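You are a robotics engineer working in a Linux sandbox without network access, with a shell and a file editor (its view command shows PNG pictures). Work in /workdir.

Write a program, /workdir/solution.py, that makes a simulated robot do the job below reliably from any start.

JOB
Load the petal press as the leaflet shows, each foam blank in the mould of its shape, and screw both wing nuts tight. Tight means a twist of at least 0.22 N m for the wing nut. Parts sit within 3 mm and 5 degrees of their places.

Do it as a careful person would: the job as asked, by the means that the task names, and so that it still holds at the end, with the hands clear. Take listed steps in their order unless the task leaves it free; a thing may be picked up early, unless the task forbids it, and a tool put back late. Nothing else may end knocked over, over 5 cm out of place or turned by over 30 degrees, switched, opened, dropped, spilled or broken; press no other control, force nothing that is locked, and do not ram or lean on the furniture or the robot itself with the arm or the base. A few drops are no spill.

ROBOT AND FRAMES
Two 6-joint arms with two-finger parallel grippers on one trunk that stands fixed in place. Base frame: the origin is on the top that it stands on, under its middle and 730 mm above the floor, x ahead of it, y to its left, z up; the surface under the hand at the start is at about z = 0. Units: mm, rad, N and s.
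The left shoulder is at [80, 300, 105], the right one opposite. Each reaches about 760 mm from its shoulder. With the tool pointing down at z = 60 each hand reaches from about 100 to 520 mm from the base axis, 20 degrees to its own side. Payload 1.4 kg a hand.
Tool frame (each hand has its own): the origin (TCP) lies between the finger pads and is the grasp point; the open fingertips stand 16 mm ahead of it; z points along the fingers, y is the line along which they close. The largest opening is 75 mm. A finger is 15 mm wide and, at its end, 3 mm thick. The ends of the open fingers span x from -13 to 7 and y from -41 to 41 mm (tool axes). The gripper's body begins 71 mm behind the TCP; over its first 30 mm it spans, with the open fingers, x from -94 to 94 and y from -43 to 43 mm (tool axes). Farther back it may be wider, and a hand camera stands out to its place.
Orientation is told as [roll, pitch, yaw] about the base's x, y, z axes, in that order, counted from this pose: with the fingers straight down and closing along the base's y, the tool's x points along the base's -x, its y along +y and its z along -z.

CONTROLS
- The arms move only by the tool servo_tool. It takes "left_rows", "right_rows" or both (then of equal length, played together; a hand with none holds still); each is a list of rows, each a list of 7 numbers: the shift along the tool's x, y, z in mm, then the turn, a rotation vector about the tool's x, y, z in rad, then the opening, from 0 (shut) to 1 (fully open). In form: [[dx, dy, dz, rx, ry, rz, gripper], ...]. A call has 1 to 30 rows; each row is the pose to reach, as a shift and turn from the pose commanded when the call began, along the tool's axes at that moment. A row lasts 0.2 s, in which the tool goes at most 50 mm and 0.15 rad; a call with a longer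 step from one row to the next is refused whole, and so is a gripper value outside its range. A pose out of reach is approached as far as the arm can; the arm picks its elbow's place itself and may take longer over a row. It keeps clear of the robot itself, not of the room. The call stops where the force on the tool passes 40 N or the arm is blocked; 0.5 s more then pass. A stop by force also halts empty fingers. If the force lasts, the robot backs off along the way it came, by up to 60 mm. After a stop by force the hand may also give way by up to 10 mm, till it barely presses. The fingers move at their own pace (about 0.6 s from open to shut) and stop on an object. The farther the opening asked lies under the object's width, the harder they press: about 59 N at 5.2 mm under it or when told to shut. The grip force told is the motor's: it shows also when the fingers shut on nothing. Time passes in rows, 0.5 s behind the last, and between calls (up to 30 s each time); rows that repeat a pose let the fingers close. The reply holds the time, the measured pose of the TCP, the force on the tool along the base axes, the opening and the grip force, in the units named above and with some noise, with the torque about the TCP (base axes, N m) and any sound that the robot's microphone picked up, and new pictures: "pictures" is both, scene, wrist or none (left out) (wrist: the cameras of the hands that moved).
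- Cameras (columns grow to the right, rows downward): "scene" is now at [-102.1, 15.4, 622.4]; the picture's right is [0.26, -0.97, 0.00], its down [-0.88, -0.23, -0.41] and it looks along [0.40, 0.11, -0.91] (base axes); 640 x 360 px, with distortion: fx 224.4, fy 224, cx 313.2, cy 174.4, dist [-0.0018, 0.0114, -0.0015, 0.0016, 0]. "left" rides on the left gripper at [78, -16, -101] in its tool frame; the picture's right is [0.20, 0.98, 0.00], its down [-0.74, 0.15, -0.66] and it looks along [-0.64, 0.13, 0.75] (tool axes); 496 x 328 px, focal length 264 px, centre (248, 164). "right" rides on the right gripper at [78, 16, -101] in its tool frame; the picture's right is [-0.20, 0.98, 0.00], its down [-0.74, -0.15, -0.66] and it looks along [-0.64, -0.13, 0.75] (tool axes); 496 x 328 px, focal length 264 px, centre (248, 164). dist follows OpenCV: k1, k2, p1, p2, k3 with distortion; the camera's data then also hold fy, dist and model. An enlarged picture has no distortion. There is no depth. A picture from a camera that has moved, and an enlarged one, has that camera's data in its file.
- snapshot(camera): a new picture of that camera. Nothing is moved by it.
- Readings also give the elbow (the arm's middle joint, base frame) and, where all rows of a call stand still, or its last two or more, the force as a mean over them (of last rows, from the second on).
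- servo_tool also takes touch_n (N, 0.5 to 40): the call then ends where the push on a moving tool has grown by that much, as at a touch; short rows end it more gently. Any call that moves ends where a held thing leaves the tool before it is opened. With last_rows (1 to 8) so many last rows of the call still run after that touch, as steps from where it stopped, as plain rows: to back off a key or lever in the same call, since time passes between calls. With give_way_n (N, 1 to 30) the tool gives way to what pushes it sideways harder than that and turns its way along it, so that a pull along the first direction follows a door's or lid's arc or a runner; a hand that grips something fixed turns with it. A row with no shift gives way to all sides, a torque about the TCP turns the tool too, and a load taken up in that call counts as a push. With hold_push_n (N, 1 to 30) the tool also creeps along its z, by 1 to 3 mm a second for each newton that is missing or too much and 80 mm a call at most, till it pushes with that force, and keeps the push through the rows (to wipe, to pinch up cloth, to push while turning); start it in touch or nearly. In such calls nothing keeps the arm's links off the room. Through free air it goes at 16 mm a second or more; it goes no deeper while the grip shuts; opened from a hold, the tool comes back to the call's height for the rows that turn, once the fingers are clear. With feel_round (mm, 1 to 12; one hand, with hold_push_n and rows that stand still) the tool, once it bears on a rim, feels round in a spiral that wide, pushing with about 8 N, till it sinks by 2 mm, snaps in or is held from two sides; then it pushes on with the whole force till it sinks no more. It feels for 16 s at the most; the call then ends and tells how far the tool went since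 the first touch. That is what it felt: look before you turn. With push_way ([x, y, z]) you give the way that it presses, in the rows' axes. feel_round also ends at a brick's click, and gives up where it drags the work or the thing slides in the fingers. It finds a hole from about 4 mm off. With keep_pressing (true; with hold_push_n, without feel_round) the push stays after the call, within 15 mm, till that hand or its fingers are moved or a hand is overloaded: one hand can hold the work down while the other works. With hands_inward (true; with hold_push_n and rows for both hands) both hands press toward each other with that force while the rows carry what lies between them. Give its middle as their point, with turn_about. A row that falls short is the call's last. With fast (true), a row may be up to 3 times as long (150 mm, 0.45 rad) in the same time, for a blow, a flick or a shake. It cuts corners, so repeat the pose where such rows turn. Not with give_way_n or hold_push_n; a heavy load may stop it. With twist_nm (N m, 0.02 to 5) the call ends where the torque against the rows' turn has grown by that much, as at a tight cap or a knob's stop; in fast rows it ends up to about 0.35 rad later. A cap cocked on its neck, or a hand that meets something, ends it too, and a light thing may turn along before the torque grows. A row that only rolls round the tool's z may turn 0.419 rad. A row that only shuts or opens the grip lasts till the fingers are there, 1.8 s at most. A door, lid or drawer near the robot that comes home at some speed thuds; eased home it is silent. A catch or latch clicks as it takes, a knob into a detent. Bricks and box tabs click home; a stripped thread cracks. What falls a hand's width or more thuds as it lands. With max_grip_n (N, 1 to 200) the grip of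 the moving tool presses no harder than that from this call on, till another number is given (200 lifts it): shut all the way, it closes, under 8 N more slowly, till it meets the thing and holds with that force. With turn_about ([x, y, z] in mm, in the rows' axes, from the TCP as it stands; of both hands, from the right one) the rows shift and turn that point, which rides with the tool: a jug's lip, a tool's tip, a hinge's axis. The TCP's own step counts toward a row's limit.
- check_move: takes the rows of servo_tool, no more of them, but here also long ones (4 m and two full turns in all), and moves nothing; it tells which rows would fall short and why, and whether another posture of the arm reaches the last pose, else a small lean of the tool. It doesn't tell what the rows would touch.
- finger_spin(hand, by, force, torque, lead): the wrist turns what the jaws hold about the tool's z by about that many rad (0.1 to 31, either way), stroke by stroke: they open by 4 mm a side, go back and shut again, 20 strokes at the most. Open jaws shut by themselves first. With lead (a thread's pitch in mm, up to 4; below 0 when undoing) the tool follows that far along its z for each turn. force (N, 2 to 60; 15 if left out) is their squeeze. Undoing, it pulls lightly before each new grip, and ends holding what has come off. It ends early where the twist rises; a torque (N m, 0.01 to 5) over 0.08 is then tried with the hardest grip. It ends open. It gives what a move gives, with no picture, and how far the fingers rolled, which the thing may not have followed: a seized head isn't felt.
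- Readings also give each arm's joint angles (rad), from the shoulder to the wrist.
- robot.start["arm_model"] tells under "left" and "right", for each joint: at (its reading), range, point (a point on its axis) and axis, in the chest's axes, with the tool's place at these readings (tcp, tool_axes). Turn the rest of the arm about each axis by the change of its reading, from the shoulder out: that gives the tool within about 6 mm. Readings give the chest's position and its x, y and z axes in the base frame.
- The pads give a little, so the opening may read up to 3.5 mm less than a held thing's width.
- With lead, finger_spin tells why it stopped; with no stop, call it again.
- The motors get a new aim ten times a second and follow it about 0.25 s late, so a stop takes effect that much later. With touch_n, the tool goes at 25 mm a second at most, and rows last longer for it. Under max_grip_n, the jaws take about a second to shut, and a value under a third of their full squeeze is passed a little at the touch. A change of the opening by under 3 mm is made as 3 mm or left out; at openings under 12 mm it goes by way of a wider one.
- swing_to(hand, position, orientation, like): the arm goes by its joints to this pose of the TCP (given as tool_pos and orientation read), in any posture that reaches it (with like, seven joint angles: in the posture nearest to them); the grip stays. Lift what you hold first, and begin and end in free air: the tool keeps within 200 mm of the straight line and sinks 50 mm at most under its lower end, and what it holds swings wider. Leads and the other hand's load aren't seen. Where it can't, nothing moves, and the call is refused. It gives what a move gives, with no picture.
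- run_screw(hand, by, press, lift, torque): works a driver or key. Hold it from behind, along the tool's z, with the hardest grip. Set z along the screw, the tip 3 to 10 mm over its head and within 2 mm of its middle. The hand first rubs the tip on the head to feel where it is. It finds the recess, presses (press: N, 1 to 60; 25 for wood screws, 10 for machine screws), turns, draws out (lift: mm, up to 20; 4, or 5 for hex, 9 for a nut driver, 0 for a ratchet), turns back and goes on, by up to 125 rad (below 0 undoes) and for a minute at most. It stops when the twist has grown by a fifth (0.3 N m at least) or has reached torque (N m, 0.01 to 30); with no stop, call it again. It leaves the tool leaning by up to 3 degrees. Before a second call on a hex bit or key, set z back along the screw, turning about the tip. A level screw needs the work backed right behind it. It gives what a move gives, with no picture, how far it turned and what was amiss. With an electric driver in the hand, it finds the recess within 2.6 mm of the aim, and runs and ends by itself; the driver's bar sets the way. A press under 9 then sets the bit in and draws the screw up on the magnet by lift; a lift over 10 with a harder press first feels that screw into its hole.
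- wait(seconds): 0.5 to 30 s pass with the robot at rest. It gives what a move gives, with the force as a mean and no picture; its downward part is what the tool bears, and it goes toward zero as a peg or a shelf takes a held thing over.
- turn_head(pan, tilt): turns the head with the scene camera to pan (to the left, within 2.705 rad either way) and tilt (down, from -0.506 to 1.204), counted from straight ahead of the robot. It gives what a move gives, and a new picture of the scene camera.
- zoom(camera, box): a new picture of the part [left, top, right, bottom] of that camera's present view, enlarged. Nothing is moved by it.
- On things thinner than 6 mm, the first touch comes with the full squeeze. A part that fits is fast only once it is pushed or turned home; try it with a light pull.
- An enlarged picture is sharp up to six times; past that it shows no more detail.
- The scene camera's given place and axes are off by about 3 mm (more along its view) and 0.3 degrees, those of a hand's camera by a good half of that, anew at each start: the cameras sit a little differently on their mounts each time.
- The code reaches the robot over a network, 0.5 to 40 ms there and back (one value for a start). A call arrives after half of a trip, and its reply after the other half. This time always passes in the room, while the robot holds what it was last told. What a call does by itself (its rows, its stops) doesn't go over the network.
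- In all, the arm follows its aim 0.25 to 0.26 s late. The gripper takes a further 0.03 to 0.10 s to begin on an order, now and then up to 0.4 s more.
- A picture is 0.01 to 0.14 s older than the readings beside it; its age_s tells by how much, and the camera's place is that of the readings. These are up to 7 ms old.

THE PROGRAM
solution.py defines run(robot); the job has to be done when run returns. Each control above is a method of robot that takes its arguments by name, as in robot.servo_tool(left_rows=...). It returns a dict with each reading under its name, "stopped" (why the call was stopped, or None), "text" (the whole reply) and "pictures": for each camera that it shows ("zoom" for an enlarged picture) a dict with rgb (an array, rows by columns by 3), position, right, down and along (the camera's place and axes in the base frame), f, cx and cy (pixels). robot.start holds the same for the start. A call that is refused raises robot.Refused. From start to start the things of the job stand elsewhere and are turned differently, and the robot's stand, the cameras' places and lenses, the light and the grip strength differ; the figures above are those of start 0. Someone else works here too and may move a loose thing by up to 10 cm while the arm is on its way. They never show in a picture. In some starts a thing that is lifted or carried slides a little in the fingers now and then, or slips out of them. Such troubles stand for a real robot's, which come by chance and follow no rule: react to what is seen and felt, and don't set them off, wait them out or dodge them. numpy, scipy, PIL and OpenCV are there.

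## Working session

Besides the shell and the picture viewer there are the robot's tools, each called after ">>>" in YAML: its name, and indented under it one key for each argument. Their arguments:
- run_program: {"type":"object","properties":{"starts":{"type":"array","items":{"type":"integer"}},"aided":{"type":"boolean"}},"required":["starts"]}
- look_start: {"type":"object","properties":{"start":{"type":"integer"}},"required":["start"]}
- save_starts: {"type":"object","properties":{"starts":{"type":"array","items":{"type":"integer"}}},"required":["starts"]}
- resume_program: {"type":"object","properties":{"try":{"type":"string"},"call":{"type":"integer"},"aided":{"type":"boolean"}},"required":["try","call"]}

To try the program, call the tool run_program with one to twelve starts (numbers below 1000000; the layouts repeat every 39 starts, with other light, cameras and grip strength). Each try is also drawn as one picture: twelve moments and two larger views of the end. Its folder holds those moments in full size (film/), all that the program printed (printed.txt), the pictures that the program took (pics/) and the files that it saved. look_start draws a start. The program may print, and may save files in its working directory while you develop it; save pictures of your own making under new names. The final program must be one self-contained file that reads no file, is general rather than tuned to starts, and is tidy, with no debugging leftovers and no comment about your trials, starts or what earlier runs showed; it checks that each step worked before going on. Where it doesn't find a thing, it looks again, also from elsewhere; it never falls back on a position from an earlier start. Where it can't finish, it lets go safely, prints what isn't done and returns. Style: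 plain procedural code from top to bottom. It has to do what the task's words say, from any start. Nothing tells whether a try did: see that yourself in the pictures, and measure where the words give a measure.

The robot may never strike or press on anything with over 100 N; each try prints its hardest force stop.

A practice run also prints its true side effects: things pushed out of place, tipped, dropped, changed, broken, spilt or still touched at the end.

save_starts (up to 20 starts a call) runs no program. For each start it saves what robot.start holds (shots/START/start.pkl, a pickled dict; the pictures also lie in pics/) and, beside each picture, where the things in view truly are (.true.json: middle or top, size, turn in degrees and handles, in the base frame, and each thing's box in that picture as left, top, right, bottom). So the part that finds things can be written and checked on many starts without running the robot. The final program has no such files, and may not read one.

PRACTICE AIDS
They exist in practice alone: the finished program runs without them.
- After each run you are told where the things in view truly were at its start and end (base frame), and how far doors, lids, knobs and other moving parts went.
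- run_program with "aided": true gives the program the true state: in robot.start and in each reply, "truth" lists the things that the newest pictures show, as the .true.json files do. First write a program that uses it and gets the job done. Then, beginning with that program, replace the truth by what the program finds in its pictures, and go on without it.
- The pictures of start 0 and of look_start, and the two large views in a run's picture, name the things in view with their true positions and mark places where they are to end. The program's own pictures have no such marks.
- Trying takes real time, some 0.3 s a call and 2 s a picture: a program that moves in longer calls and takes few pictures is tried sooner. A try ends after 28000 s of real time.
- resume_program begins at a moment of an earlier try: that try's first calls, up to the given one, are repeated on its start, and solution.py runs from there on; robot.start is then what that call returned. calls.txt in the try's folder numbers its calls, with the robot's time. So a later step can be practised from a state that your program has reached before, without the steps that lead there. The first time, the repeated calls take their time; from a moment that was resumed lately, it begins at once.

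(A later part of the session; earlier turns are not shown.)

```bash
cd /workdir && cat src/5_motion.py src/7_handling.py src/8_job.py
```

```text
# ---------------------------------------------------------------- moving the arms

FRICTION = np.array([0.42, 1.15, 1.15, 0.92, 0.62, 0.6]) * DEG  # how far each joint trails its aim, to begin with
JOINT_SCATTER = np.array([0.18, 0.3, 0.3, 0.12, 0.08, 0.1]) * DEG  # how far a small step of each may miss
ROW_MM, ROW_RAD = 47.0, 0.14


def start_arms():
    S.arms = {}
    for hand in HANDS:
        T = read_pose(S.robot.start, hand)
        S.arms[hand] = SimpleNamespace(q=backward(hand, T), aim=backward(hand, T), grip=1.0, opening=FULL_OPENING,
                                       lag={-1: -FRICTION, 1: FRICTION.copy()}, boost=np.full(6, 0.25 * DEG),
                                       slack=np.zeros(6))


def take_reply(reply):
    S.reply = reply
    for hand in HANDS:
        note_joints(hand, backward(hand, read_pose(reply, hand)))
        S.arms[hand].opening = float(np.clip(reply[hand + "_width"], 0, FULL_OPENING))
    return reply


def rows_needed(hand, a, b, speed=1.0):
    poses = [forward(hand, a + (b - a) * s) for s in np.linspace(0, 1, 5)]
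    steps = np.array([between(A, B) for A, B in zip(poses, poses[1:])])
    return max(1, int(np.ceil(4 * max(norm(steps[:, :3]).max() / ROW_MM, norm(steps[:, 3:]).max() / ROW_RAD) / speed)))


def joint_line(hand, a, b, speed=1.0):
    count = rows_needed(hand, a, b, speed)
    return [a + (b - a) * (k + 1) / count for k in range(count)]


def regain_aim(hand):
    """After a stop the robot's aim isn't known; aiming at the present pose makes it known again."""
    S.arms[hand].aim = S.arms[hand].q
    try:
        take_reply(S.robot.swing_to(hand=hand, position=[float(v) for v in S.reply[hand + "_tool_pos"]],
                                    orientation=[float(v) for v in S.reply[hand + "_orientation"]]))
    except S.robot.Refused:
        pass


def send(hand, aims, **options):
    """Plays these joint aims, one to a row. False if the call was stopped."""
    arm, rows = S.arms[hand], []
    for aim in aims:
        rows += joint_line(hand, rows[-1] if rows else arm.aim, np.clip(aim, JOINT_LOW + 0.002, JOINT_HIGH - 0.002))
    for first in range(0, len(rows), 20):
        part, origin = rows[first:first + 20], forward(hand, arm.aim)
        steps = [[*between(origin, forward(hand, aim)).tolist(), arm.grip] for aim in part]
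        reply = take_reply(S.robot.servo_tool(**{hand + "_rows": steps}, **options))
        arm.aim = part[-1]
        if reply["stopped"]:
            print("   STOPPED", reply["stopped"])  #D
            regain_aim(hand)
            return False
    return True


def drive(hand, path, hold=2, learn=True, **options):
    """Takes the joints along a path of readings. Each aim leads by what friction will hold the joint back."""
    arm = S.arms[hand]
    q, way, run_up, aims = arm.q, np.zeros(6), np.zeros(6), []
    for goal in path:
        change = np.where(np.abs(goal - q) > 0.06 * DEG, goal - q, 0)
        run_up = np.where(change * way < 0, 0, run_up) + np.abs(change)
        way, q = np.where(change != 0, np.sign(change), way), q + change
        aims.append(q + np.select([way < 0, way > 0], [arm.lag[-1], arm.lag[1]], (arm.lag[-1] + arm.lag[1]) / 2))
    if not send(hand, aims + aims[-1:] * hold, **options):
        return False
    if learn and hold >= 2:
        miss = np.clip(q - arm.q, -0.6 * DEG, 0.6 * DEG) * (run_up > 0.5 * DEG)
        for side in (-1, 1):
            arm.lag[side] += miss * np.where(way == side, 0.7, -0.2)
    return True


def set_grip(hand, opening, rows=2, **options):
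    S.arms[hand].grip = float(np.clip(opening / FULL_OPENING, 0, 1))
    return send(hand, [S.arms[hand].aim] * rows, **options)


def pulse(hand, change):
    """Shifts joints by fractions of a degree: a short push beyond their friction, then an aim at rest."""
    arm = S.arms[hand]
    start, way = arm.q, np.sign(change)
    middle = start + (arm.lag[-1] + arm.lag[1]) / 2
    push = np.abs(change) / 0.6 + (arm.lag[1] - arm.lag[-1]) / 2 + arm.boost
    done = send(hand, [middle + way * push] + [middle + change] * 2)
    arm.boost = np.clip(arm.boost + 0.6 * way * (start + change - arm.q), -0.3 * DEG, 1.2 * DEG)
    return done


def align(hand, goal, point, tolerance, tries=14):
    """Brings the tool to its goal within a tolerance at a point that it carries, along the base's axes.
    Each try moves only the joints that promise the least error. Gives what is left, in tolerances."""
    arm = S.arms[hand]

    def error(q):
        T = tool_at(hand, q)
        turned = Rotation.from_matrix(T[:3, :3] @ goal[:3, :3].T).as_rotvec()
        return np.r_[apply(T, point) - apply(goal, point), turned] / tolerance

    for _ in range(tries):
        e = error(arm.q)
        if norm(e) < 1:
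            break
        J = np.transpose([(error(arm.q + 1e-5 * d) - e) / 1e-5 for d in np.eye(6)])
        options = []
        for chosen in list(product((0, 1), repeat=6))[1:]:
            change = -np.linalg.lstsq(J * chosen, e, rcond=None)[0] * chosen
            scatter = np.minimum(JOINT_SCATTER + 0.2 * np.abs(change), 0.35 * DEG) * chosen
            beyond = np.maximum(1.5 * DEG - joint_room(arm.q + change), 0) / DEG
            options.append((norm(e + J @ change) ** 2 + 0.5 * (norm(J.T) ** 2) @ scatter ** 2 + 20 * beyond, change))
        change = min(options, key=lambda option: option[0])[1]
        if not (pulse(hand, change) if np.abs(change).max() < 0.7 * DEG else drive(hand, [arm.q + change])):
            break
    print("   align", _, fmt(error(arm.q) * tolerance))  #D
    return norm(error(arm.q))


def straight(hand, goal, step=12.0, **options):
    """Moves the tool along a straight line, step mm to a row."""
    start = tool_pose(hand)
    d = between(start, goal)
    count = max(1, int(np.ceil(max(norm(d[:3]) / step, norm(d[3:]) / 0.1))))
    path = [joints_for(hand, nudge(start, d * (k + 1) / count)) for k in range(count)]
    return drive(hand, [np.clip(q, JOINT_LOW, JOINT_HIGH) for q in path], **options)


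# ---------------------------------------------------------------- keeping clear

PARKED = np.array([0, -0.7, 1.7, 0.6, 0, 0])  # leaning back, out of the head camera's view
MAST = shape([prism(oval(32, 32, corners=8), 0, 600, 30), prism(oval(58, 58, corners=8), 0, 25, 15)])
WRIST = shape([prism(oval(42, 42, corners=8), -42, 42, 30)])
PILLAR = shape([prism(oval(52, 52, corners=8), 0, 150, 20), box((-36, 34), (-100, 100), (0, 8), 15)])
LEAFLET = shape([solid([(x, y, z) for x, z in ((500, 0), (900, 0), (900, 300), (715, 300)) for y in (-300, 500)], 40)])


def placed(body, T):
    points = apply(T, body.points)
    return SimpleNamespace(body=body, T=T, low=points.min(axis=0), high=points.max(axis=0))


def obstacles(hand, *ignored):
    """What this hand has to keep clear of."""
    other = HANDS[hand == "left"]
    found = [(SHAPES[name], thing_pose(name)) for name, thing in S.things.items() if name not in ignored and thing.hand != hand]
    found += [(MAST, pose())] + [(PILLAR, pose(foot)) for foot in ARM_FOOT.values()] + S.pedestals
    found += [(hand_shape(other, FULL_OPENING), tool_pose(other)), (arm_shape(other, S.arms[other].q), pose())]
    return [placed(*item) for item in found + ([] if "leaflet" in ignored else [(LEAFLET, pose())])]


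def room(body, T, world):
    """The distance of a shape from the nearest obstacle, 30 mm at the most."""
    it = placed(body, T)
    return min([30.0] + [gap(body, T, o.body, o.T) for o in world if np.maximum(o.low - it.high, it.low - o.high).max() < 30])


def carried(hand):
    return next((name for name, thing in S.things.items() if thing.hand == hand), None)


def clearance(hand, q, world):
    """The distance of the hand, its wrist and its load from the obstacles and the table."""
    T, name = tool_at(hand, q), carried(hand)
    bodies = [(hand_shape(hand, round(S.arms[hand].opening)), T)] + ([(SHAPES[name], T @ held_pose(name))] if name else [])
    bodies += [(WRIST, pose(point)) for point in arm_points(hand, q)[2:]]
    return min(min(room(body, B, world), apply(B, body.points)[:, 2].min() - 6) for body, B in bodies)


def leaning_joints(hand, T, most=90):
    """The joints for a tool pose, with the tool leaning outward as far as is needed to reach it."""
    outward = np.arctan2(*(T[:3, 3] - ARM_FOOT[hand])[1::-1])
    for lean in np.arange(0, most + 1, 4) * DEG:
        q = joints_for(hand, pose(T[:3, 3], lean * np.array([np.sin(outward), -np.cos(outward), 0])) @ frame((0, 0, 0), *T[:3, :3].T))
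        if joint_room(q) > 2 * DEG:
            return q
    return None


def travel(hand, goal, hold=2, ignored=()):
    """Goes to these joint readings by the lowest way that keeps clear of everything."""
    start, world = S.arms[hand].q, obstacles(hand, *ignored)
    at_start, at_goal = clearance(hand, start, world), clearance(hand, goal, world)

    def raised(q, height):
        T = tool_at(hand, q)
        higher = leaning_joints(hand, shift(z=height - T[2, 3]) @ T) if T[2, 3] < height else None
        return [] if higher is None else [higher]

    def margin(stops):
        fine = [q for a, b in zip([start] + stops, stops) for q in joint_line(hand, a, b, 0.4)]
        places = np.array([forward(hand, q)[:3, 3] for q in [start] + fine])
        gone = np.cumsum(norm(np.diff(places, axis=0)))
        wanted = np.minimum(np.minimum(at_start + 0.2 * gone, at_goal + 0.2 * (gone[-1] - gone)), 28) - 3
        return min(clearance(hand, q, world) - w for q, w in zip(fine, wanted))

    best = (-np.inf, [goal])
    for height in (0, 110, 160, 210, 260, 330):
        stops = raised(start, height) + raised(goal, height) + [goal]
        best = max(best, (margin(stops), stops), key=lambda option: option[0])
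        if best[0] >= 0:
            break
    print(f"   travel {hand} h={height} margin={best[0]:.0f} ends {at_start:.0f} {at_goal:.0f}")  #D
    path = [q for a, b in zip([start] + best[1], best[1]) for q in joint_line(hand, a, b, 0.9) + [b]]
    return drive(hand, path[:-1], hold)


# ---------------------------------------------------------------- looking with the hands

def look(hand, *names):
    """Takes a picture with a hand's camera and fits these things in it. True if the first one is there."""
    view = snapshot(hand)
    return [observe(view, name) for name in names][0]


def viewpoints(hand, target, distance):
    """The postures in which a hand's camera has the target in front of it, clear of the fingers."""
    world, found = obstacles(hand), []
    outward = np.arctan2(*(target - ARM_FOOT[hand])[1::-1])
    ahead = apply(MOUNT[hand], np.array([0, -0.22, 0.975]) * distance)
    for roll, lean, side in product((0, -40, 40, -80, 80), (0, -30, -15, 15, 30, 45), (0, -20, 20)):
        T = pose(target, (0, 0, outward)) @ turn(y=-lean * DEG) @ turn(x=side * DEG) @ turn(z=roll * DEG) @ DOWN @ pose(-ahead)
        q = joints_for(hand, T)
        steep = (target - apply(T, MOUNT[hand][:3, 3]))[2] < -0.6 * distance
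        if steep and joint_room(q) > 4 * DEG and clearance(hand, q, world) > 28:
            found.append(q)
    return found


def calibrate(hand, name, count):
    """Learns an arm's errors by looking at a thing from postures that differ as much as they can."""
    centre = apply(thing_pose(name), SHAPES[name].points.mean(axis=0) * 0.6)
    postures = [q for distance in (230, 290) for q in viewpoints(hand, centre, distance)]
    used, seen = [], 0
    while postures and seen < count and len(used) < 2 * count:
        if used:
            postures.sort(key=lambda q: min(norm((q - u) * (2, 2, 2, 1, 2, 1)) for u in used))
        else:
            postures.sort(key=lambda q: abs(q[5]) + abs(q[4]) + abs(q[1:4].sum() - 2.8), reverse=True)
        used.append(postures.pop())
        travel(hand, used[-1], hold=3)
        view = snapshot(hand)
        if len(used) <= 2:
            observe(view, "fingers")
        seen += observe(view, name, 0.62)
    return seen > 0


# ---------------------------------------------------------------- choosing grasps

HALF_TURN = turn(z=np.pi)


def kind_of(name):
    return "blank" if name in BLANKS else name.split()[0] if name[-1].isdigit() else "plate"


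def grip_width(name):
    """What the fingers span when they hold a thing: its width, or a nut's wing tips."""
    return 2 * SHAPES[name].points[:, 0 if kind_of(name) == "nut" else 1].max()


def tool_on(along, depth, lean):
    """The tool with its fingertips at (along, 0, depth), its camera toward +x and leaning down by so many degrees."""
    return shift(along, 0, depth + 6 * abs(np.sin(lean * DEG))) @ turn(y=lean * DEG) @ turn(x=np.pi) @ shift(z=-FINGERTIP)


def grasps(name):
    """The tool's poses on a thing, each with its cost, and the turns about z that leave the thing the same."""
    leans = (0, 10, -10, 20, -20, 30, -30, 40)
    if kind_of(name) == "plate":
        found = [(tool_on(x, 3, lean), abs(x - 40) / 25 + abs(lean) / 15) for x in range(-70, 71, 10) for lean in leans]
    elif kind_of(name) == "blank":
        found = [(tool_on(0, -2.5, lean), abs(lean) / 15) for lean in leans]
    else:
        found = [(tool_on(0, -2.5, lean), abs(lean) / 15) for lean in leans]
    return found


def same_poses(name, T):
    """The poses in which a thing looks as it does at T."""
    count = 18 if kind_of(name) == "washer" else 2
    return [T @ turn(z=2 * np.pi * k / count) for k in range(count)]


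def strain(hand, T, rises, opening, world):
    """How poorly the tool fits at T and at these heights above it: 0 with room to spare, infinite if not at all."""
    spare = min(joint_room(joints_for(hand, shift(z=rise) @ T)) for rise in rises) / DEG
    if spare < 2:
        return np.inf
    body = hand_shape(hand, opening)
    clear = min(min(room(body, shift(z=rise) @ T, world) for rise in rises), apply(T, body.points)[:, 2].min() + 4)
    return np.inf if clear < 3 else 10 * np.exp(-(spare - 2) / 2.5) + 10 * np.exp(-(clear - 3) / 3)


def easiest(hand, name, T, grasp, rises, world):
    """The least strain of a grasp on a thing at T, and which of its same poses gives it."""
    opening = round(min(grip_width(name) + 14, FULL_OPENING))
    strains = [strain(hand, same @ grasp, rises, opening, world) for same in same_poses(name, T)]
    return min(strains), int(np.argmin(strains))


def ranked_grasps(hand, name, T, rises, choices):
    """The grasps among these that work on a thing at T, cheapest first, with the added strain."""
    world = obstacles(hand, name, "leaflet")
    rated = [(grasp, cost + easiest(hand, name, T, grasp, rises, world)[0]) for grasp, cost in choices]
    return sorted([item for item in rated if np.isfinite(item[1])], key=lambda item: item[1])


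# ---------------------------------------------------------------- taking and putting

GRIP_FORCE = {"plate": 200, "blank": 4, "washer": 15, "nut": 30}
ROUGHLY = spread(1.5, 1.5, 1.2, 2, 2, 2)


def turn_anchor(name, D):
    """Renames a thing's axes by a turn D that leaves its shape the same."""
    F = np.eye(len(S.x))
    F[np.ix_(S.slot[name], S.slot[name])] = block_diag(D[:3, :3].T, D[:3, :3].T)
    S.things[name].anchor = S.things[name].anchor @ D
    S.x, S.P = F @ S.x, F @ S.P @ F.T


def hover(hand, T, height):
    """Goes above a tool pose, drawn back a little so that the camera has the spot well in view."""
    for back, rise in product((25, 0), (height, height / 2)):
        q = leaning_joints(hand, shift(z=rise) @ T @ shift(x=back), 25)
        if q is not None and clearance(hand, q, obstacles(hand, "leaflet")) > 12:
            return travel(hand, q)
    return travel(hand, leaning_joints(hand, shift(z=30) @ T))


def take(hand, name, grasp):
    """Measures a thing where it lies, grips it and lifts it. False if it isn't there or doesn't come along."""
    arm, width = S.arms[hand], grip_width(name)
    which = easiest(hand, name, thing_pose(name), grasp, (0, 30), obstacles(hand, name, "leaflet"))[1]
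    turn_anchor(name, same_poses(name, pose())[which])
    arm.grip = min(width + 16, FULL_OPENING) / FULL_OPENING
    hover(hand, thing_pose(name) @ grasp, 70)
    if not look(hand, name):
        return False
    straight(hand, shift(z=26) @ thing_pose(name) @ grasp, 25)
    if not look(hand, name):
        return False
    straight(hand, thing_pose(name) @ grasp, 9)
    align(hand, thing_pose(name) @ grasp, (0, 0, FINGERTIP), ROUGHLY, 6)
    set_grip(hand, 0, 3, max_grip_n=GRIP_FORCE[kind_of(name)])
    print(f"   gripped {name}: {arm.opening:.1f} of {width:.1f}, {S.reply[hand + '_gripper_force']} N")  #D
    attach(name, hand)
    loosen(name, spread(1, 3, 1, 2, 2, 3))
    insist(lambda x: nudge(S.things[name].anchor, x[S.slot[name]])[1, [3, 0, 2]], (0.4, 1 * DEG, 1.5 * DEG), name)
    straight(hand, shift(z=30) @ tool_pose(hand), 10)
    return abs(arm.opening - width) < 6 and look(hand, name)


def release(hand, name, sigma, margin=12):
    """Opens the fingers; the thing may shift by sigma as it comes to rest."""
    set_grip(hand, grip_width(name) + margin, 3, max_grip_n=200)
    attach(name, None)
    loosen(name, sigma)


# ---------------------------------------------------------------- loading the press

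CLOSELY = spread(0.55, 0.55, 2.5, 1.5, 1.5, 0.35)


def sink(hand, depth):
    """Lowers the tool by the shoulder alone, so that the other joints keep their places."""
    q = S.arms[hand].q
    rate = (forward(hand, q + (0, 1e-4, 0, 0, 0, 0)) - forward(hand, q))[2, 3] / 1e-4
    return drive(hand, [q - np.array([0, depth / rate, 0, 0, 0, 0]) * k / 3 for k in (1, 2, 3)], learn=False)


def sinking_drift(hand, point, depth):
    """How far a point of the tool moves sideways while the shoulder lowers it."""
    here, there = (apply(forward(hand, S.arms[hand].q + (0, d, 0, 0, 0, 0)), point) for d in (0, 1e-4))
    return (there - here) * (1, 1, 0) * depth / (here - there)[2]


def slide_on(hand, name, place, level):
    """Threads a held plate or washer on the studs. place is its pose on the base, level the height of its seat."""
    def goal(height):
        return shift(z=height) @ thing_pose("base") @ place @ inv(held_pose(name))

    travel(hand, leaning_joints(hand, goal(STUD_TOP + 16)))
    look(hand, "base", name)
    straight(hand, goal(STUD_TOP + 6))
    for _ in range(3):
        point = held_pose(name)[:3, 3]
        align(hand, pose(-sinking_drift(hand, point, 6)) @ goal(STUD_TOP + 6), point, CLOSELY)
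        look(hand, "base", name)
        show_rel(name, "base")  #D
        off = between(thing_pose("base") @ place, pose(sinking_drift(hand, point, 6)) @ thing_pose(name))
        if norm(off[:2]) + STUD_X * abs(off[5]) < 1.0:
            break
    sink(hand, 16)
    loosen(name, spread(1, 0.2, 1, 0.5, 3, 0.3))
    loosen("base", spread(0.5, 0.5, 0, 0, 0, 0.3))
    look(hand, name, "base")
    show_rel(name, "base")  #D
    if thing_pose(name)[2, 3] > STUD_TOP - 5:
        return False
    straight(hand, goal(level + 6), 10, learn=False)
    straight(hand, goal(level - 1), 4, learn=False)
    show_rel(name, "base")  #D
    release(hand, name, spread(0.5, 0.5, 1, 1, 1, 0.5))
    loosen("base", spread(2, 2, 0, 0, 0, 1))
    straight(hand, shift(z=STUD_TOP - level + 10) @ tool_pose(hand), 20)
    look(hand, "base", name)
    show_rel(name, "base")  #D
    return True
```

```bash
cd /workdir && cat dev/debug.py dev/e5.py dev/pr.sh dev/fits.py dev/load.py dev/sub.py build.sh
```

```text
# ================================================================ development helpers
import pickle, time
np.set_printoptions(precision=2, suppress=True, linewidth=200)
DBG = SimpleNamespace(n=0, save=True, truth={})


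def fmt(d):
    return np.r_[d[:3], d[3:] / DEG]


def debug_fit(view, name, body, Z, found, chi):
    DBG.n += 1
    ok = hasattr(found, "d")
    print(f"   fit#{DBG.n} {view.camera} {name}: " + (f"q={found.quality:.2f} n={found.count} chi={chi:.1f} d={fmt(found.d)}" if ok else "not in view"))
    if not DBG.save:
        return
    im = cv2.resize(view.rgb, None, fx=2, fy=2, interpolation=cv2.INTER_CUBIC)
    bl = blockers_for(view, name)
    for T, col in ((Z, (255, 0, 255)),) + (((nudge(Z, found.d), (0, 255, 0)),) if ok else ()):
        E, _ = visible_edges(view, body, T, bl)
        for u, v in project(view, apply(T, E[:, :3])) * 2:
            im[int(v) - 1:int(v) + 1, int(u) - 1:int(u) + 1] = col
    cv2.imwrite(f"fit{DBG.n:03d}_{name.replace(' ', '_')}.jpg", im[..., ::-1], [1, 85])


def dev_start(robot):
    S.robot, S.reply = robot, robot.start
    start_filter()
    start_arms()
    S.lenses = {c: as_view(c, robot.start["pictures"][c]) for c in robot.start["pictures"]}


def truth_things(robot, noise=1.0):
    """Things from the practice truth, as a survey would give them."""
    rng = np.random.default_rng(0)
    seen = {}
    for t in DBG.all_truth:
        seen[(t["name"], tuple(t["centre"]))] = t
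    L = list(seen.values())
    def of(n, key): return sorted([t for t in L if t["name"] == n], key=key)
    named = {"base": of("press base", lambda t: 0)[0], "bar": of("clamp bar", lambda t: 0)[0]}
    for n in BLANKS:
        if of(n + " blank", lambda t: 0): named[n] = of(n + " blank", lambda t: 0)[0]
    named.update(zip(("teal mould", "blue mould", "orange mould"), of("petal mould", lambda t: t["centre"][0])))
    named.update(zip(("teal cover", "orange cover", "blue cover"), of("mould cover", lambda t: t["centre"][0])))
    named.update(zip(("washer 1", "washer 2"), of("washer", lambda t: -t["centre"][1])))
    named.update(zip(("nut 1", "nut 2"), of("wing nut", lambda t: -t["centre"][1])))
    DBG.named = named
    for n, t in named.items():
        T = pose(t["centre"], (0, 0, t["yaw"] * DEG))
        sig = spread(2, 2, 2, 4, 4, 2)
        if n.startswith("nut"):
            T = T @ turn(x=np.pi / 2) @ shift(z=-11); sig = spread(2, 2, 2, 3, 5, 12)
        else:
            T = T @ shift(z=-t["size"][2] / 2)
        if n == "base": sig = spread(2, 2, 0.2, 0.05, 0.05, 1)
        set_thing(n, T, sig)


def gather_truth(reply):
    DBG.all_truth = getattr(DBG, "all_truth", []) + list(reply.get("truth") or [])


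def show_truth(reply, *words):
    for t in reply.get("truth") or []:
        if any(w in t["name"] for w in words):
            print("   TRUTH", {k: v for k, v in t.items() if k not in ("box", "size")})


def show_state(hand):
    sd = np.sqrt(np.diag(S.P))
    for key in (hand + " zeros", hand + " sag"):
        print("  ", key, S.x[S.slot[key]] / DEG, "+-", sd[S.slot[key]] / DEG)
    for key in (hand + " mount", "head"):
        print("  ", key, fmt(S.x[S.slot[key]]), "+-", fmt(sd[S.slot[key]]))


def show_thing(name):
    T = thing_pose(name); sd = np.sqrt(np.diag(S.P))[S.slot[name]]
    print("   THING", name, T[:3, 3], "yaw", round(heading(T) / DEG, 1), "z-axis", T[:3, 2], "+-", fmt(sd))


import builtins
LOG = open("log.txt", "w") if __name__ != "offline" else None


def print(*a):
    if LOG is None:
        return builtins.print(*a)
    builtins.print(*a, file=LOG, flush=True)
    if a and isinstance(a[0], str) and a[0].startswith("!"):
        builtins.print(*a)


def show_rel(a, b):
    D = inv(thing_pose(b)) @ thing_pose(a)
    if D[0, 0] < 0: D = D @ turn(z=np.pi)
    print(f"   REL {a} on {b}", fmt(between(pose(), D)))


def dev_setup(robot, hands=("left",)):
    dev_start(robot)
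    gather_truth(robot.start)
    for hand in HANDS:
        travel(hand, PARKED)
    r = take_reply(robot.turn_head(pan=0.15, tilt=1.05))
    gather_truth(r)
    S.lenses["scene"] = as_view("scene", r["pictures"]["scene"])
    truth_things(robot)
    for n in S.things:
        observe(zoom("scene", apply(thing_pose(n), SHAPES[n].points)), n)


def run(robot):
    dev_setup(robot)
    calibrate("left", "base", 5)
    show_state("left")
    hand, name, level = "left", "blue mould", 12
    seat = shift(z=level) @ thing_pose("base")
    rises = (0, 40, STUD_TOP + 10 - level)
    t = time.process_time()
    choices = ranked_grasps(hand, name, thing_pose(name), (0, 30), ranked_grasps(hand, name, seat, rises, grasps(name)))
    print("choices", len(choices), [(fmt(between(turn(x=np.pi), g)), round(c, 1)) for g, c in choices[:3]], time.process_time() - t)
    grasp = choices[0][0]
    print(take(hand, name, grasp))
    print("held", fmt(between(inv(grasp), held_pose(name))))
    which = easiest(hand, name, seat, inv(held_pose(name)), rises, obstacles(hand, name, "leaflet"))[1]
    print(slide_on(hand, name, same_poses(name, pose())[which], level))
    hand, name = "left", "leaf"
    seat = thing_pose("blue mould") @ shift(z=12)
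    choices = ranked_grasps(hand, name, thing_pose(name), (0, 30), ranked_grasps(hand, name, seat, (0, 40, 100), grasps(name)))
    print("choices", len(choices), [(fmt(between(turn(x=np.pi), g)), round(c, 1)) for g, c in choices[:3]])
    print(take(hand, name, choices[0][0]))
    print("held", fmt(between(inv(choices[0][0]), held_pose(name))))
#!/bin/bash
# print filtered log.txt of runs matching prefix
for d in /workdir/runs/$1*; do echo "== $d"; grep -E "${2:-.}" $d/log.txt | cut -c1-${3:-170}; done
import sys,glob,cv2
sys.path.insert(0,'/workdir')
from mont import mont
d=sorted(glob.glob(f'/workdir/runs/{sys.argv[1]}*'))[-1]
ids=[]
for a in sys.argv[2].split(','):
    ids+=list(range(int(a.split('-')[0]),int(a.split('-')[-1])+1))
fs=[f for i in ids for f in glob.glob(f'{d}/**/fit{i:03d}_*.jpg',recursive=True)]
cols=int(sys.argv[3]) if len(sys.argv)>3 else 3
mont([cv2.imread(f) for f in fs],'/workdir/pics/a.png',cols=cols,w=int(sys.argv[4]) if len(sys.argv)>4 else 1680//cols,labels=[f.split('/')[-1][3:-4] for f in fs],rgb=False)
import glob
__name__='offline'
exec(''.join(open(f).read() for f in sorted(glob.glob('/workdir/src/[1-9]*.py')))+open('/workdir/dev/debug.py').read())
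import sys; sys.path.insert(0,'/workdir'); sys.path.insert(0,'/workdir/dev')
from mont import mont
def sub(p,a,b,n=1):
    p='/workdir/'+p; s=open(p).read(); assert a in s,(p,a); open(p,'w').write(s.replace(a,b) if n==0 else s.replace(a,b,n))
def redef(p,name,new):
    """replace a top-level function"""
    import re
    p='/workdir/'+p; s=open(p).read(); m=re.search(r'^def '+name+r'\(.*?(?=^\S|\Z)',s.replace('\n\n\n','\n\n\n'),re.S|re.M)
    i=s.index('\ndef '+name+'(')+1; j=s.index('\n\n\n',i)
    open(p,'w').write(s[:i]+new.strip('\n')+s[j:])
#!/bin/bash
# ./build.sh            -> final solution (debug lines stripped)
# ./build.sh dev/x.py   -> development build
cd /workdir
if [ -z "$1" ]; then cat src/[1-9]*.py | grep -v '#D$' > solution.py
else cat src/[1-9]*.py dev/debug.py "$@" > solution.py; fi
python3 dev/lint.py; wc -l solution.py
```

```bash
cd /workdir && ls runs | tail -8 && cat runs/017*/log.txt | cut -c1-170 | tail -60; cat /tmp/cal.py 2>/dev/null | head -80; cat dev/e4.py
```

```text
014_start6
015_start6
015_start8
016_start10
016_start12
016_start15
016_start6
017_start6
   travel left h=0 margin=5 ends 30 30
   travel right h=0 margin=5 ends 30 30
   fit#1 scene base: q=0.86 n=494 chi=3.5 d=[-9.35 -5.48 -2.45 -0.12  0.44  0.21]
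   fit#2 scene bar: q=0.81 n=274 chi=3.6 d=[ 2.14  2.1  -1.98  5.91 -0.55 -0.14]
   fit#3 scene leaf: q=0.91 n=104 chi=1.3 d=[-0.02 -1.51 -0.21 -0.13  1.96  1.84]
   fit#4 scene lily: q=0.96 n=92 chi=0.1 d=[-0.03 -0.34 -0.23 -0.09  0.37  0.23]
   fit#5 scene tulip: q=0.93 n=80 chi=0.3 d=[-0.11 -1.13 -0.32 -0.22  0.35  0.51]
   fit#6 scene teal mould: q=0.90 n=300 chi=1.6 d=[-0.18 -1.82  0.53  2.03  3.18 -0.1 ]
   fit#7 scene blue mould: q=0.94 n=300 chi=0.3 d=[-0.63 -0.31  0.5  -0.04  0.23  0.65]
   fit#8 scene orange mould: q=0.90 n=300 chi=0.9 d=[ 0.56  0.4   0.5  -0.28  3.41 -0.24]
   fit#9 scene teal cover: q=0.92 n=280 chi=2.4 d=[ 1.98  1.98 -0.05  0.34  3.57  0.31]
   fit#10 scene orange cover: q=0.92 n=280 chi=1.4 d=[-2.07  1.3   0.58  0.28  0.29 -0.7 ]
   fit#11 scene blue cover: q=0.89 n=280 chi=1.1 d=[ 1.98 -0.64  1.19 -0.23 -0.12  0.27]
   fit#12 scene washer 1: q=0.89 n=76 chi=0.3 d=[-1.19  0.02  0.   -0.1  -0.11  0.01]
   fit#13 scene washer 2: q=0.89 n=75 chi=0.5 d=[-1.48  0.13  0.06 -0.17 -0.04  0.  ]
   fit#14 scene nut 1: q=0.76 n=150 chi=2.8 d=[ -1.2   -0.7   -0.97  -0.71   0.82 -17.46]
   fit#15 scene nut 2: q=0.82 n=147 chi=1.1 d=[ 0.85 -0.44  0.9   2.25  0.24  4.99]
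   travel left h=0 margin=5 ends 30 30
   fit#16 left fingers: q=0.84 n=146 chi=1.6 d=[-1.82 -0.86 -0.11 -0.1  -0.06  0.1 ]
   fit#17 left base: q=0.78 n=427 chi=4.8 d=[-9.1   2.82  8.64 -1.28  2.58 -1.28]
   travel left h=160 margin=5 ends 30 30
   fit#18 left fingers: q=0.82 n=146 chi=0.1 d=[-0.09 -0.01 -0.06 -0.02  0.03 -0.01]
   fit#19 left base: q=0.85 n=395 chi=16.0 d=[ 3.32  4.97 -3.44  1.2  -0.38  0.1 ]
   travel left h=160 margin=5 ends 30 30
   fit#20 left base: q=0.75 n=342 chi=19.5 d=[ 2.78 -2.77 -2.91 -0.45  0.34 -0.37]
   travel left h=160 margin=5 ends 30 30
   fit#21 left base: q=0.83 n=403 chi=56.0 d=[ 0.04 -7.57  1.6  -0.06  1.01  0.85]
   travel left h=0 margin=3 ends 30 30
   fit#22 left base: q=0.71 n=451 chi=54.1 d=[ 2.85 13.69 -0.09  0.57 -0.46 -0.66]
   left zeros [ 2.31  2.19 -1.14  2.   -1.75  0.2 ] +- [0.2  0.3  0.39 0.21 0.13 0.3 ]
   left sag [ 0.   -0.23  0.07  0.01 -0.42  0.01] +- [0.01 0.22 0.29 0.16 0.1  0.18]
   left mount [ 1.41 -1.69 -0.51 -0.14 -0.11 -0.18] +- [0.46 0.37 0.46 0.12 0.15 0.13]
   head [ 0.31  2.28 -7.27 -0.42  0.13  0.11] +- [1.57 1.86 0.99 0.14 0.11 0.1 ]
choices 5 [(array([ 40.,   0., -17.,   0.,   0.,   0.]), np.float64(8.9)), (array([ 50.,   0., -17.,   0.,   0.,   0.]), np.float64(9.3)), (array([ 32.43,   0.  , -17.83,
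   travel left h=210 margin=5 ends 30 30
   fit#23 left blue mould: q=0.89 n=300 chi=109.8 d=[ -8.93 -13.55  -6.68  -0.1    0.12  -0.31]
   fit#24 left blue mould: q=0.87 n=239 chi=9.3 d=[-0.87 -3.7  -0.57  0.05  0.02  0.17]
   align 1 [ 0.15 -0.32 -0.31  0.02  0.34 -0.03]
   gripped blue mould: 55.9 of 56.0, 55.3 N
   fit#25 left blue mould: q=0.81 n=215 chi=0.2 d=[ 0.49 -0.15 -0.19 -0.01  0.02  0.12]
True
held [ 0.44 -0.09  0.1   0.15  0.02  0.12]
   travel left h=160 margin=3 ends 15 16
   fit#26 left base: q=0.70 n=67 chi=6.9 d=[-2.44 -3.87 -0.67 -0.1   0.12 -0.41]
   fit#27 left blue mould: q=0.87 n=225 chi=0.2 d=[ 0.06 -0.04 -0.1   0.12  0.07 -0.  ]
   align 4 [ 0.24 -0.13  1.25  0.75 -0.27 -0.08]
   fit#28 left base: q=0.70 n=96 chi=1.3 d=[ 0.03 -0.83 -0.15 -0.03  0.   -0.06]
   fit#29 left blue mould: q=0.89 n=225 chi=0.1 d=[ 0.03 -0.06 -0.03 -0.    0.02  0.02]
   REL blue mould on base [  0.28   0.59 125.38  -0.74   0.2   -0.02]
   fit#30 left blue mould: q=0.88 n=214 chi=0.1 d=[ 0.03 -0.07 -0.02  0.04  0.07  0.04]
   fit#31 left base: q=0.73 n=81 chi=0.4 d=[ 0.25  0.12 -0.35 -0.01  0.   -0.02]
   REL blue mould on base [ -0.18   0.43 110.19  -1.54  -3.33  -0.03]
   REL blue mould on base [ 0.25 -0.77 16.04 -0.04 -0.03  0.06]
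   fit#32 left base: q=0.82 n=300 chi=2.0 d=[ 1.29  0.23 -0.5   0.21 -0.15 -0.54]
   fit#33 left blue mould: q=0.89 n=172 chi=3.9 d=[-1.16  1.12  1.04 -0.12  1.15 -0.38]
   REL blue mould on base [-1.47  0.03 12.03 -0.43  0.72  0.2 ]
True
choices 0 []
exec(open('/workdir/dev/load.py').read())
from scipy.optimize import least_squares
def torques(q):
    T=forward('left',q); P=arm_points('left',q)
    ax=[np.array([0,0,1.])]+[np.array([-np.sin(q[0]),np.cos(q[0]),0])]*3+[-(turn(z=q[0])@turn(y=q[1:4].sum()))[:3,0],T[:3,2]]
    pts=[ARM_FOOT['left'],P[0],P[1],P[2],P[3],P[3]]
    ms=[(1.4,(P[0]+P[1])/2,1),(1.0,(P[1]+P[2])/2,2),(0.45,P[3],3),(0.35,P[3],4),(0.6,apply(T,(-44,0,-100)),5),(0.1,apply(T,(50,-10,-100)),5)]
    return np.array([sum(np.cross(p-pts[j],[0,0,-9.8*m])@ax[j] for m,p,k in ms if k>=j)/1000 for j in range(6)])
for s in (6,10,12,15):
    log,tb,mount=pickle.load(open(f'/workdir/runs/016_start{s}/out.pkl','rb'))
    for l in log: l['tau']=torques(l['q']); l['L']=np.linalg.cholesky(np.linalg.inv(np.linalg.inv(l['H'])+np.diag(spread(.2,.2,.2,.1,.1,.1)**2))).T
    print('start',s,len(log))
    for use in ('','w','ws','wsg','wsgc'):
        def res(p,show=False):
            z,m,b,w,sg,g,c=p[:6],p[6:12],p[12:15],p[15:21],p[21:27],p[27:33],p[33:45]
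            B=pose((tb['centre'][0]+b[0],tb['centre'][1]+b[1],0),(0,0,(tb['yaw']+b[2])*DEG)); R=[];D=[]
            for l in log:
                q=l['q']; e=z+w*l['way']*('w' in use)+sg*l['tau']*('s' in use)+g*np.tanh(l['tau']/[1,1,1,.15,.1,.05])*('g' in use)+(c[:6]*np.sin(q)+c[6:]*np.cos(q))*('c' in use)
                Z=inv(nudge(forward('left',q+e*DEG)@MOUNT['left'],m*spread(1,1,1,1,1,1)))@B
                d=between(l['Z'],Z); R.append(l['L']@d); D.append(fmt(d))
            if show: return np.array(R),np.array(D)
            return np.r_[np.concatenate(R),z/2,(m-fmt(mount))/[.5,.5,.5,.2,.2,.2],b/[.4,.4,.4],w/.5,sg/.5,g/.5,c/.5]
        r=least_squares(res,np.zeros(45),loss='soft_l1',f_scale=2); R,D=res(r.x,True); p=r.x
        print(' ',use or '-','chi',(R**2).sum(1).mean().round(1),'rms',D.std(0),'z',p[:6])
        if use in('ws','wsg'): print('       way',p[15:21],'sag',p[21:27],'grav',p[27:33])


def run(robot):
    dev_start(robot)
    DBG.save = False
    gather_truth(robot.start)
    r = take_reply(robot.turn_head(pan=0.15, tilt=1.05))
    gather_truth(r)
    S.lenses["scene"] = as_view("scene", r["pictures"]["scene"])
    truth_things(robot)
    hand = "left"; arm = S.arms[hand]; rng = np.random.default_rng(0); log = []
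    centre = apply(thing_pose("base"), (0, 0, 35))
    P = [q for d in (200, 250, 300) for q in viewpoints(hand, centre, d)]
    for k in range(26):
        q = P[rng.integers(len(P))]
        way = rng.choice([-1, 1], 6)
        travel(hand, q - way * 2 * DEG, hold=1)
        drive(hand, [q], hold=3)
        view = snapshot(hand)
        if k < 2: observe(view, "fingers")
        loosen(hand + " play", 2 * PLAY)
        Z = inv(eye_pose(view)) @ thing_pose("base")
        ok = observe(view, "base", 0.62)
        Z = inv(eye_pose(view)) @ thing_pose("base")
        f = refine(view, SHAPES["base"], Z, np.diag(spread(5, 5, 5, 2, 2, 2) ** 2), blockers_for(view, "base"), np.zeros(6))
        if ok and f.quality > 0.66:
            log.append(dict(q=arm.q, way=way, aim=arm.aim, Z=nudge(Z, f.d), H=f.information))
        set_thing("base", thing_pose("base"), spread(1, 1, 0.2, 0.05, 0.05, 0.3))
    pickle.dump((log, DBG.named["base"], S.x[S.slot["left mount"]]), open("out.pkl", "wb"))
```

```bash
cd /workdir && python3 /tmp/cal.py 2>&1 | cut -c1-200
```

```text
start 6 26
  - chi 89.9 rms [1.83 1.23 0.93 0.44 0.28 0.25] z [ 1.4   0.32  0.48  2.39 -1.75 -1.01]
  w chi 47.6 rms [1.53 0.57 0.97 0.45 0.3  0.15] z [ 1.48  0.35  0.29  2.49 -1.73 -0.98]
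  ws chi 30.9 rms [1.03 0.65 1.01 0.56 0.26 0.16] z [ 1.5   0.31 -0.12  2.92 -1.77 -0.85]
       way [-0.19 -0.09 -0.06 -0.05 -0.11 -0.07] sag [ 0.   -0.02 -0.04  0.53  1.16 -1.45] grav [0. 0. 0. 0. 0. 0.]
  wsg chi 22.0 rms [0.65 0.5  0.76 0.53 0.31 0.14] z [ 1.58  0.33 -1.1   2.91 -1.71 -0.86]
       way [-0.21 -0.11 -0.04 -0.04 -0.1  -0.08] sag [ 0.   -0.02  0.12  0.22  0.77 -0.  ] grav [ 0.    0.19 -0.07  0.29  0.09 -0.42]
  wsgc chi 15.8 rms [0.4  0.46 0.79 0.46 0.3  0.14] z [ 1.57  0.37 -1.53  2.63 -2.12 -0.78]
start 10 26
  - chi 30.6 rms [0.99 0.68 0.93 0.37 0.36 0.22] z [ 0.58 -0.59  0.84 -2.44 -0.86 -1.27]
  w chi 16.0 rms [0.58 0.55 0.95 0.35 0.38 0.09] z [ 0.77 -0.42  0.66 -2.39 -0.92 -1.15]
  ws chi 15.4 rms [0.56 0.57 0.96 0.35 0.39 0.09] z [ 0.68 -0.79  0.07 -2.37 -0.94 -1.11]
       way [-0.18 -0.03 -0.01 -0.04 -0.04 -0.03] sag [-0.    0.06  0.14  0.25  0.56 -0.74] grav [0. 0. 0. 0. 0. 0.]
  wsg chi 13.5 rms [0.52 0.51 0.95 0.34 0.38 0.11] z [ 0.7  -0.85 -0.02 -2.35 -0.94 -1.  ]
       way [-0.17 -0.03 -0.01 -0.04 -0.06 -0.04] sag [-0.    0.03  0.15  0.21 -0.22 -0.01] grav [-0.    0.18 -0.    0.    0.17 -0.25]
  wsgc chi 12.4 rms [0.55 0.49 0.98 0.34 0.37 0.12] z [ 0.49 -1.37 -0.46 -1.97 -1.02 -1.11]
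start 12 26
  - chi 25.7 rms [0.77 0.65 0.71 0.27 0.24 0.21] z [ 0.59 -0.16  0.15 -4.08 -1.75  2.41]
  w chi 14.1 rms [0.7  0.45 0.7  0.28 0.24 0.12] z [ 0.59 -0.1   0.29 -4.3  -1.72  2.27]
  ws chi 12.0 rms [0.61 0.44 0.77 0.32 0.22 0.12] z [ 0.54 -1.08  2.24 -4.31 -1.74  2.27]
       way [-0.11  0.02 -0.02 -0.04 -0.06 -0.02] sag [ 0.    0.07 -0.28  0.58  1.05 -0.03] grav [0. 0. 0. 0. 0. 0.]
  wsg chi 10.3 rms [0.53 0.46 0.75 0.31 0.23 0.12] z [ 0.55 -1.    0.45 -4.25 -1.73  2.26]
       way [-0.11  0.   -0.01 -0.03 -0.06 -0.03] sag [-0.    0.07  0.03  0.23  0.27  0.07] grav [-0.    0.09  0.03  0.11  0.13 -0.03]
  wsgc chi 8.7 rms [0.5  0.41 0.72 0.3  0.23 0.11] z [ 1.33 -1.38  0.2  -3.59 -2.09  2.29]
start 15 26
  - chi 61.7 rms [1.22 1.04 1.5  0.46 0.43 0.36] z [ 0.03 -0.16  0.15 -5.3   0.1  -0.21]
  w chi 41.5 rms [1.07 0.84 1.32 0.43 0.43 0.31] z [ 0.05 -0.1   0.19 -5.45  0.08 -0.25]
  ws chi 35.3 rms [1.11 0.63 1.37 0.35 0.43 0.29] z [-0.04 -0.68 -2.12 -5.   -0.02 -0.14]
       way [-0.14 -0.03  0.03 -0.07 -0.06 -0.  ] sag [-0.    0.1   0.44 -0.13  1.37 -1.31] grav [0. 0. 0. 0. 0. 0.]
  wsg chi 31.4 rms [1.02 0.6  1.4  0.31 0.42 0.32] z [-0.02 -0.9  -1.11 -5.11 -0.04 -0.1 ]
       way [-0.14 -0.06  0.02 -0.06 -0.05 -0.01] sag [0.   0.04 0.26 0.29 0.15 0.01] grav [ 0.    0.34 -0.07 -0.12  0.38 -0.34]
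  wsgc chi 27.8 rms [0.95 0.61 1.35 0.3  0.46 0.24] z [-0.35 -0.59 -0.06 -4.67  0.71 -0.4 ]
```

```bash
cd /workdir && head -60 runs/017*/calls.txt | cut -c1-200; ls runs/017*/ runs/017*/pics | head -80
```

```text
1 3.6 s servo_tool
2 7.1 s servo_tool
3 8.3 s turn_head
4 8.3 s zoom
5 8.9 s zoom
6 9.3 s zoom
7 9.6 s zoom
8 9.9 s zoom
9 10.2 s zoom
10 10.7 s zoom
11 11.1 s zoom
12 11.6 s zoom
13 12.1 s zoom
14 12.5 s zoom
15 13.0 s zoom
16 13.3 s zoom
17 13.6 s zoom
18 13.9 s zoom
19 17.9 s servo_tool
20 18.0 s snapshot
21 23.1 s servo_tool
22 23.1 s snapshot
23 28.2 s servo_tool
24 31.2 s servo_tool
25 31.2 s snapshot
26 36.4 s servo_tool
27 38.7 s servo_tool
28 38.7 s snapshot
29 44.1 s servo_tool
30 46.0 s servo_tool
31 46.0 s snapshot
32 52.0 s servo_tool
33 55.3 s servo_tool
34 55.4 s snapshot
35 57.6 s servo_tool
36 57.6 s snapshot
37 59.6 s servo_tool
38 60.8 s servo_tool
39 62.1 s servo_tool
40 63.6 s servo_tool
41 63.6 s snapshot
42 68.7 s servo_tool
43 69.4 s servo_tool
44 69.4 s snapshot
45 71.3 s servo_tool
46 72.4 s servo_tool
47 73.5 s servo_tool
48 74.7 s servo_tool
49 75.8 s servo_tool
50 75.8 s snapshot
51 77.7 s servo_tool
52 77.7 s snapshot
53 81.0 s servo_tool
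54 82.6 s servo_tool
55 83.9 s servo_tool
56 86.0 s servo_tool
57 86.0 s snapshot
runs/017_start6/:
calls.txt
film
film.png
fit001_base.jpg
fit002_bar.jpg
fit003_leaf.jpg
fit004_lily.jpg
fit005_tulip.jpg
fit006_teal_mould.jpg
fit007_blue_mould.jpg
fit008_orange_mould.jpg
fit009_teal_cover.jpg
fit010_orange_cover.jpg
fit011_blue_cover.jpg
fit012_washer_1.jpg
fit013_washer_2.jpg
fit014_nut_1.jpg
fit015_nut_2.jpg
fit016_fingers.jpg
fit017_base.jpg
fit018_fingers.jpg
fit019_base.jpg
fit020_base.jpg
fit021_base.jpg
fit022_base.jpg
fit023_blue_mould.jpg
fit024_blue_mould.jpg
fit025_blue_mould.jpg
fit026_base.jpg
fit027_blue_mould.jpg
fit028_base.jpg
fit029_blue_mould.jpg
fit030_blue_mould.jpg
fit031_base.jpg
fit032_base.jpg
fit033_blue_mould.jpg
log.txt
pics
printed.txt
solution.py

runs/017_start6/pics:
000_left.json
000_left.png
000_right.json
000_right.png
000_scene.json
000_scene.png
004_scene.json
004_scene.png
005_zoom.json
005_zoom.png
006_zoom.json
006_zoom.png
007_zoom.json
007_zoom.png
008_zoom.json
008_zoom.png
009_zoom.json
009_zoom.png
010_zoom.json
010_zoom.png
011_zoom.json
011_zoom.png
012_zoom.json
012_zoom.png
013_zoom.json
013_zoom.png
014_zoom.json
014_zoom.png
015_zoom.json
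015_zoom.png
016_zoom.json
016_zoom.png
017_zoom.json
017_zoom.png
018_zoom.json
018_zoom.png
020_zoom.json
```

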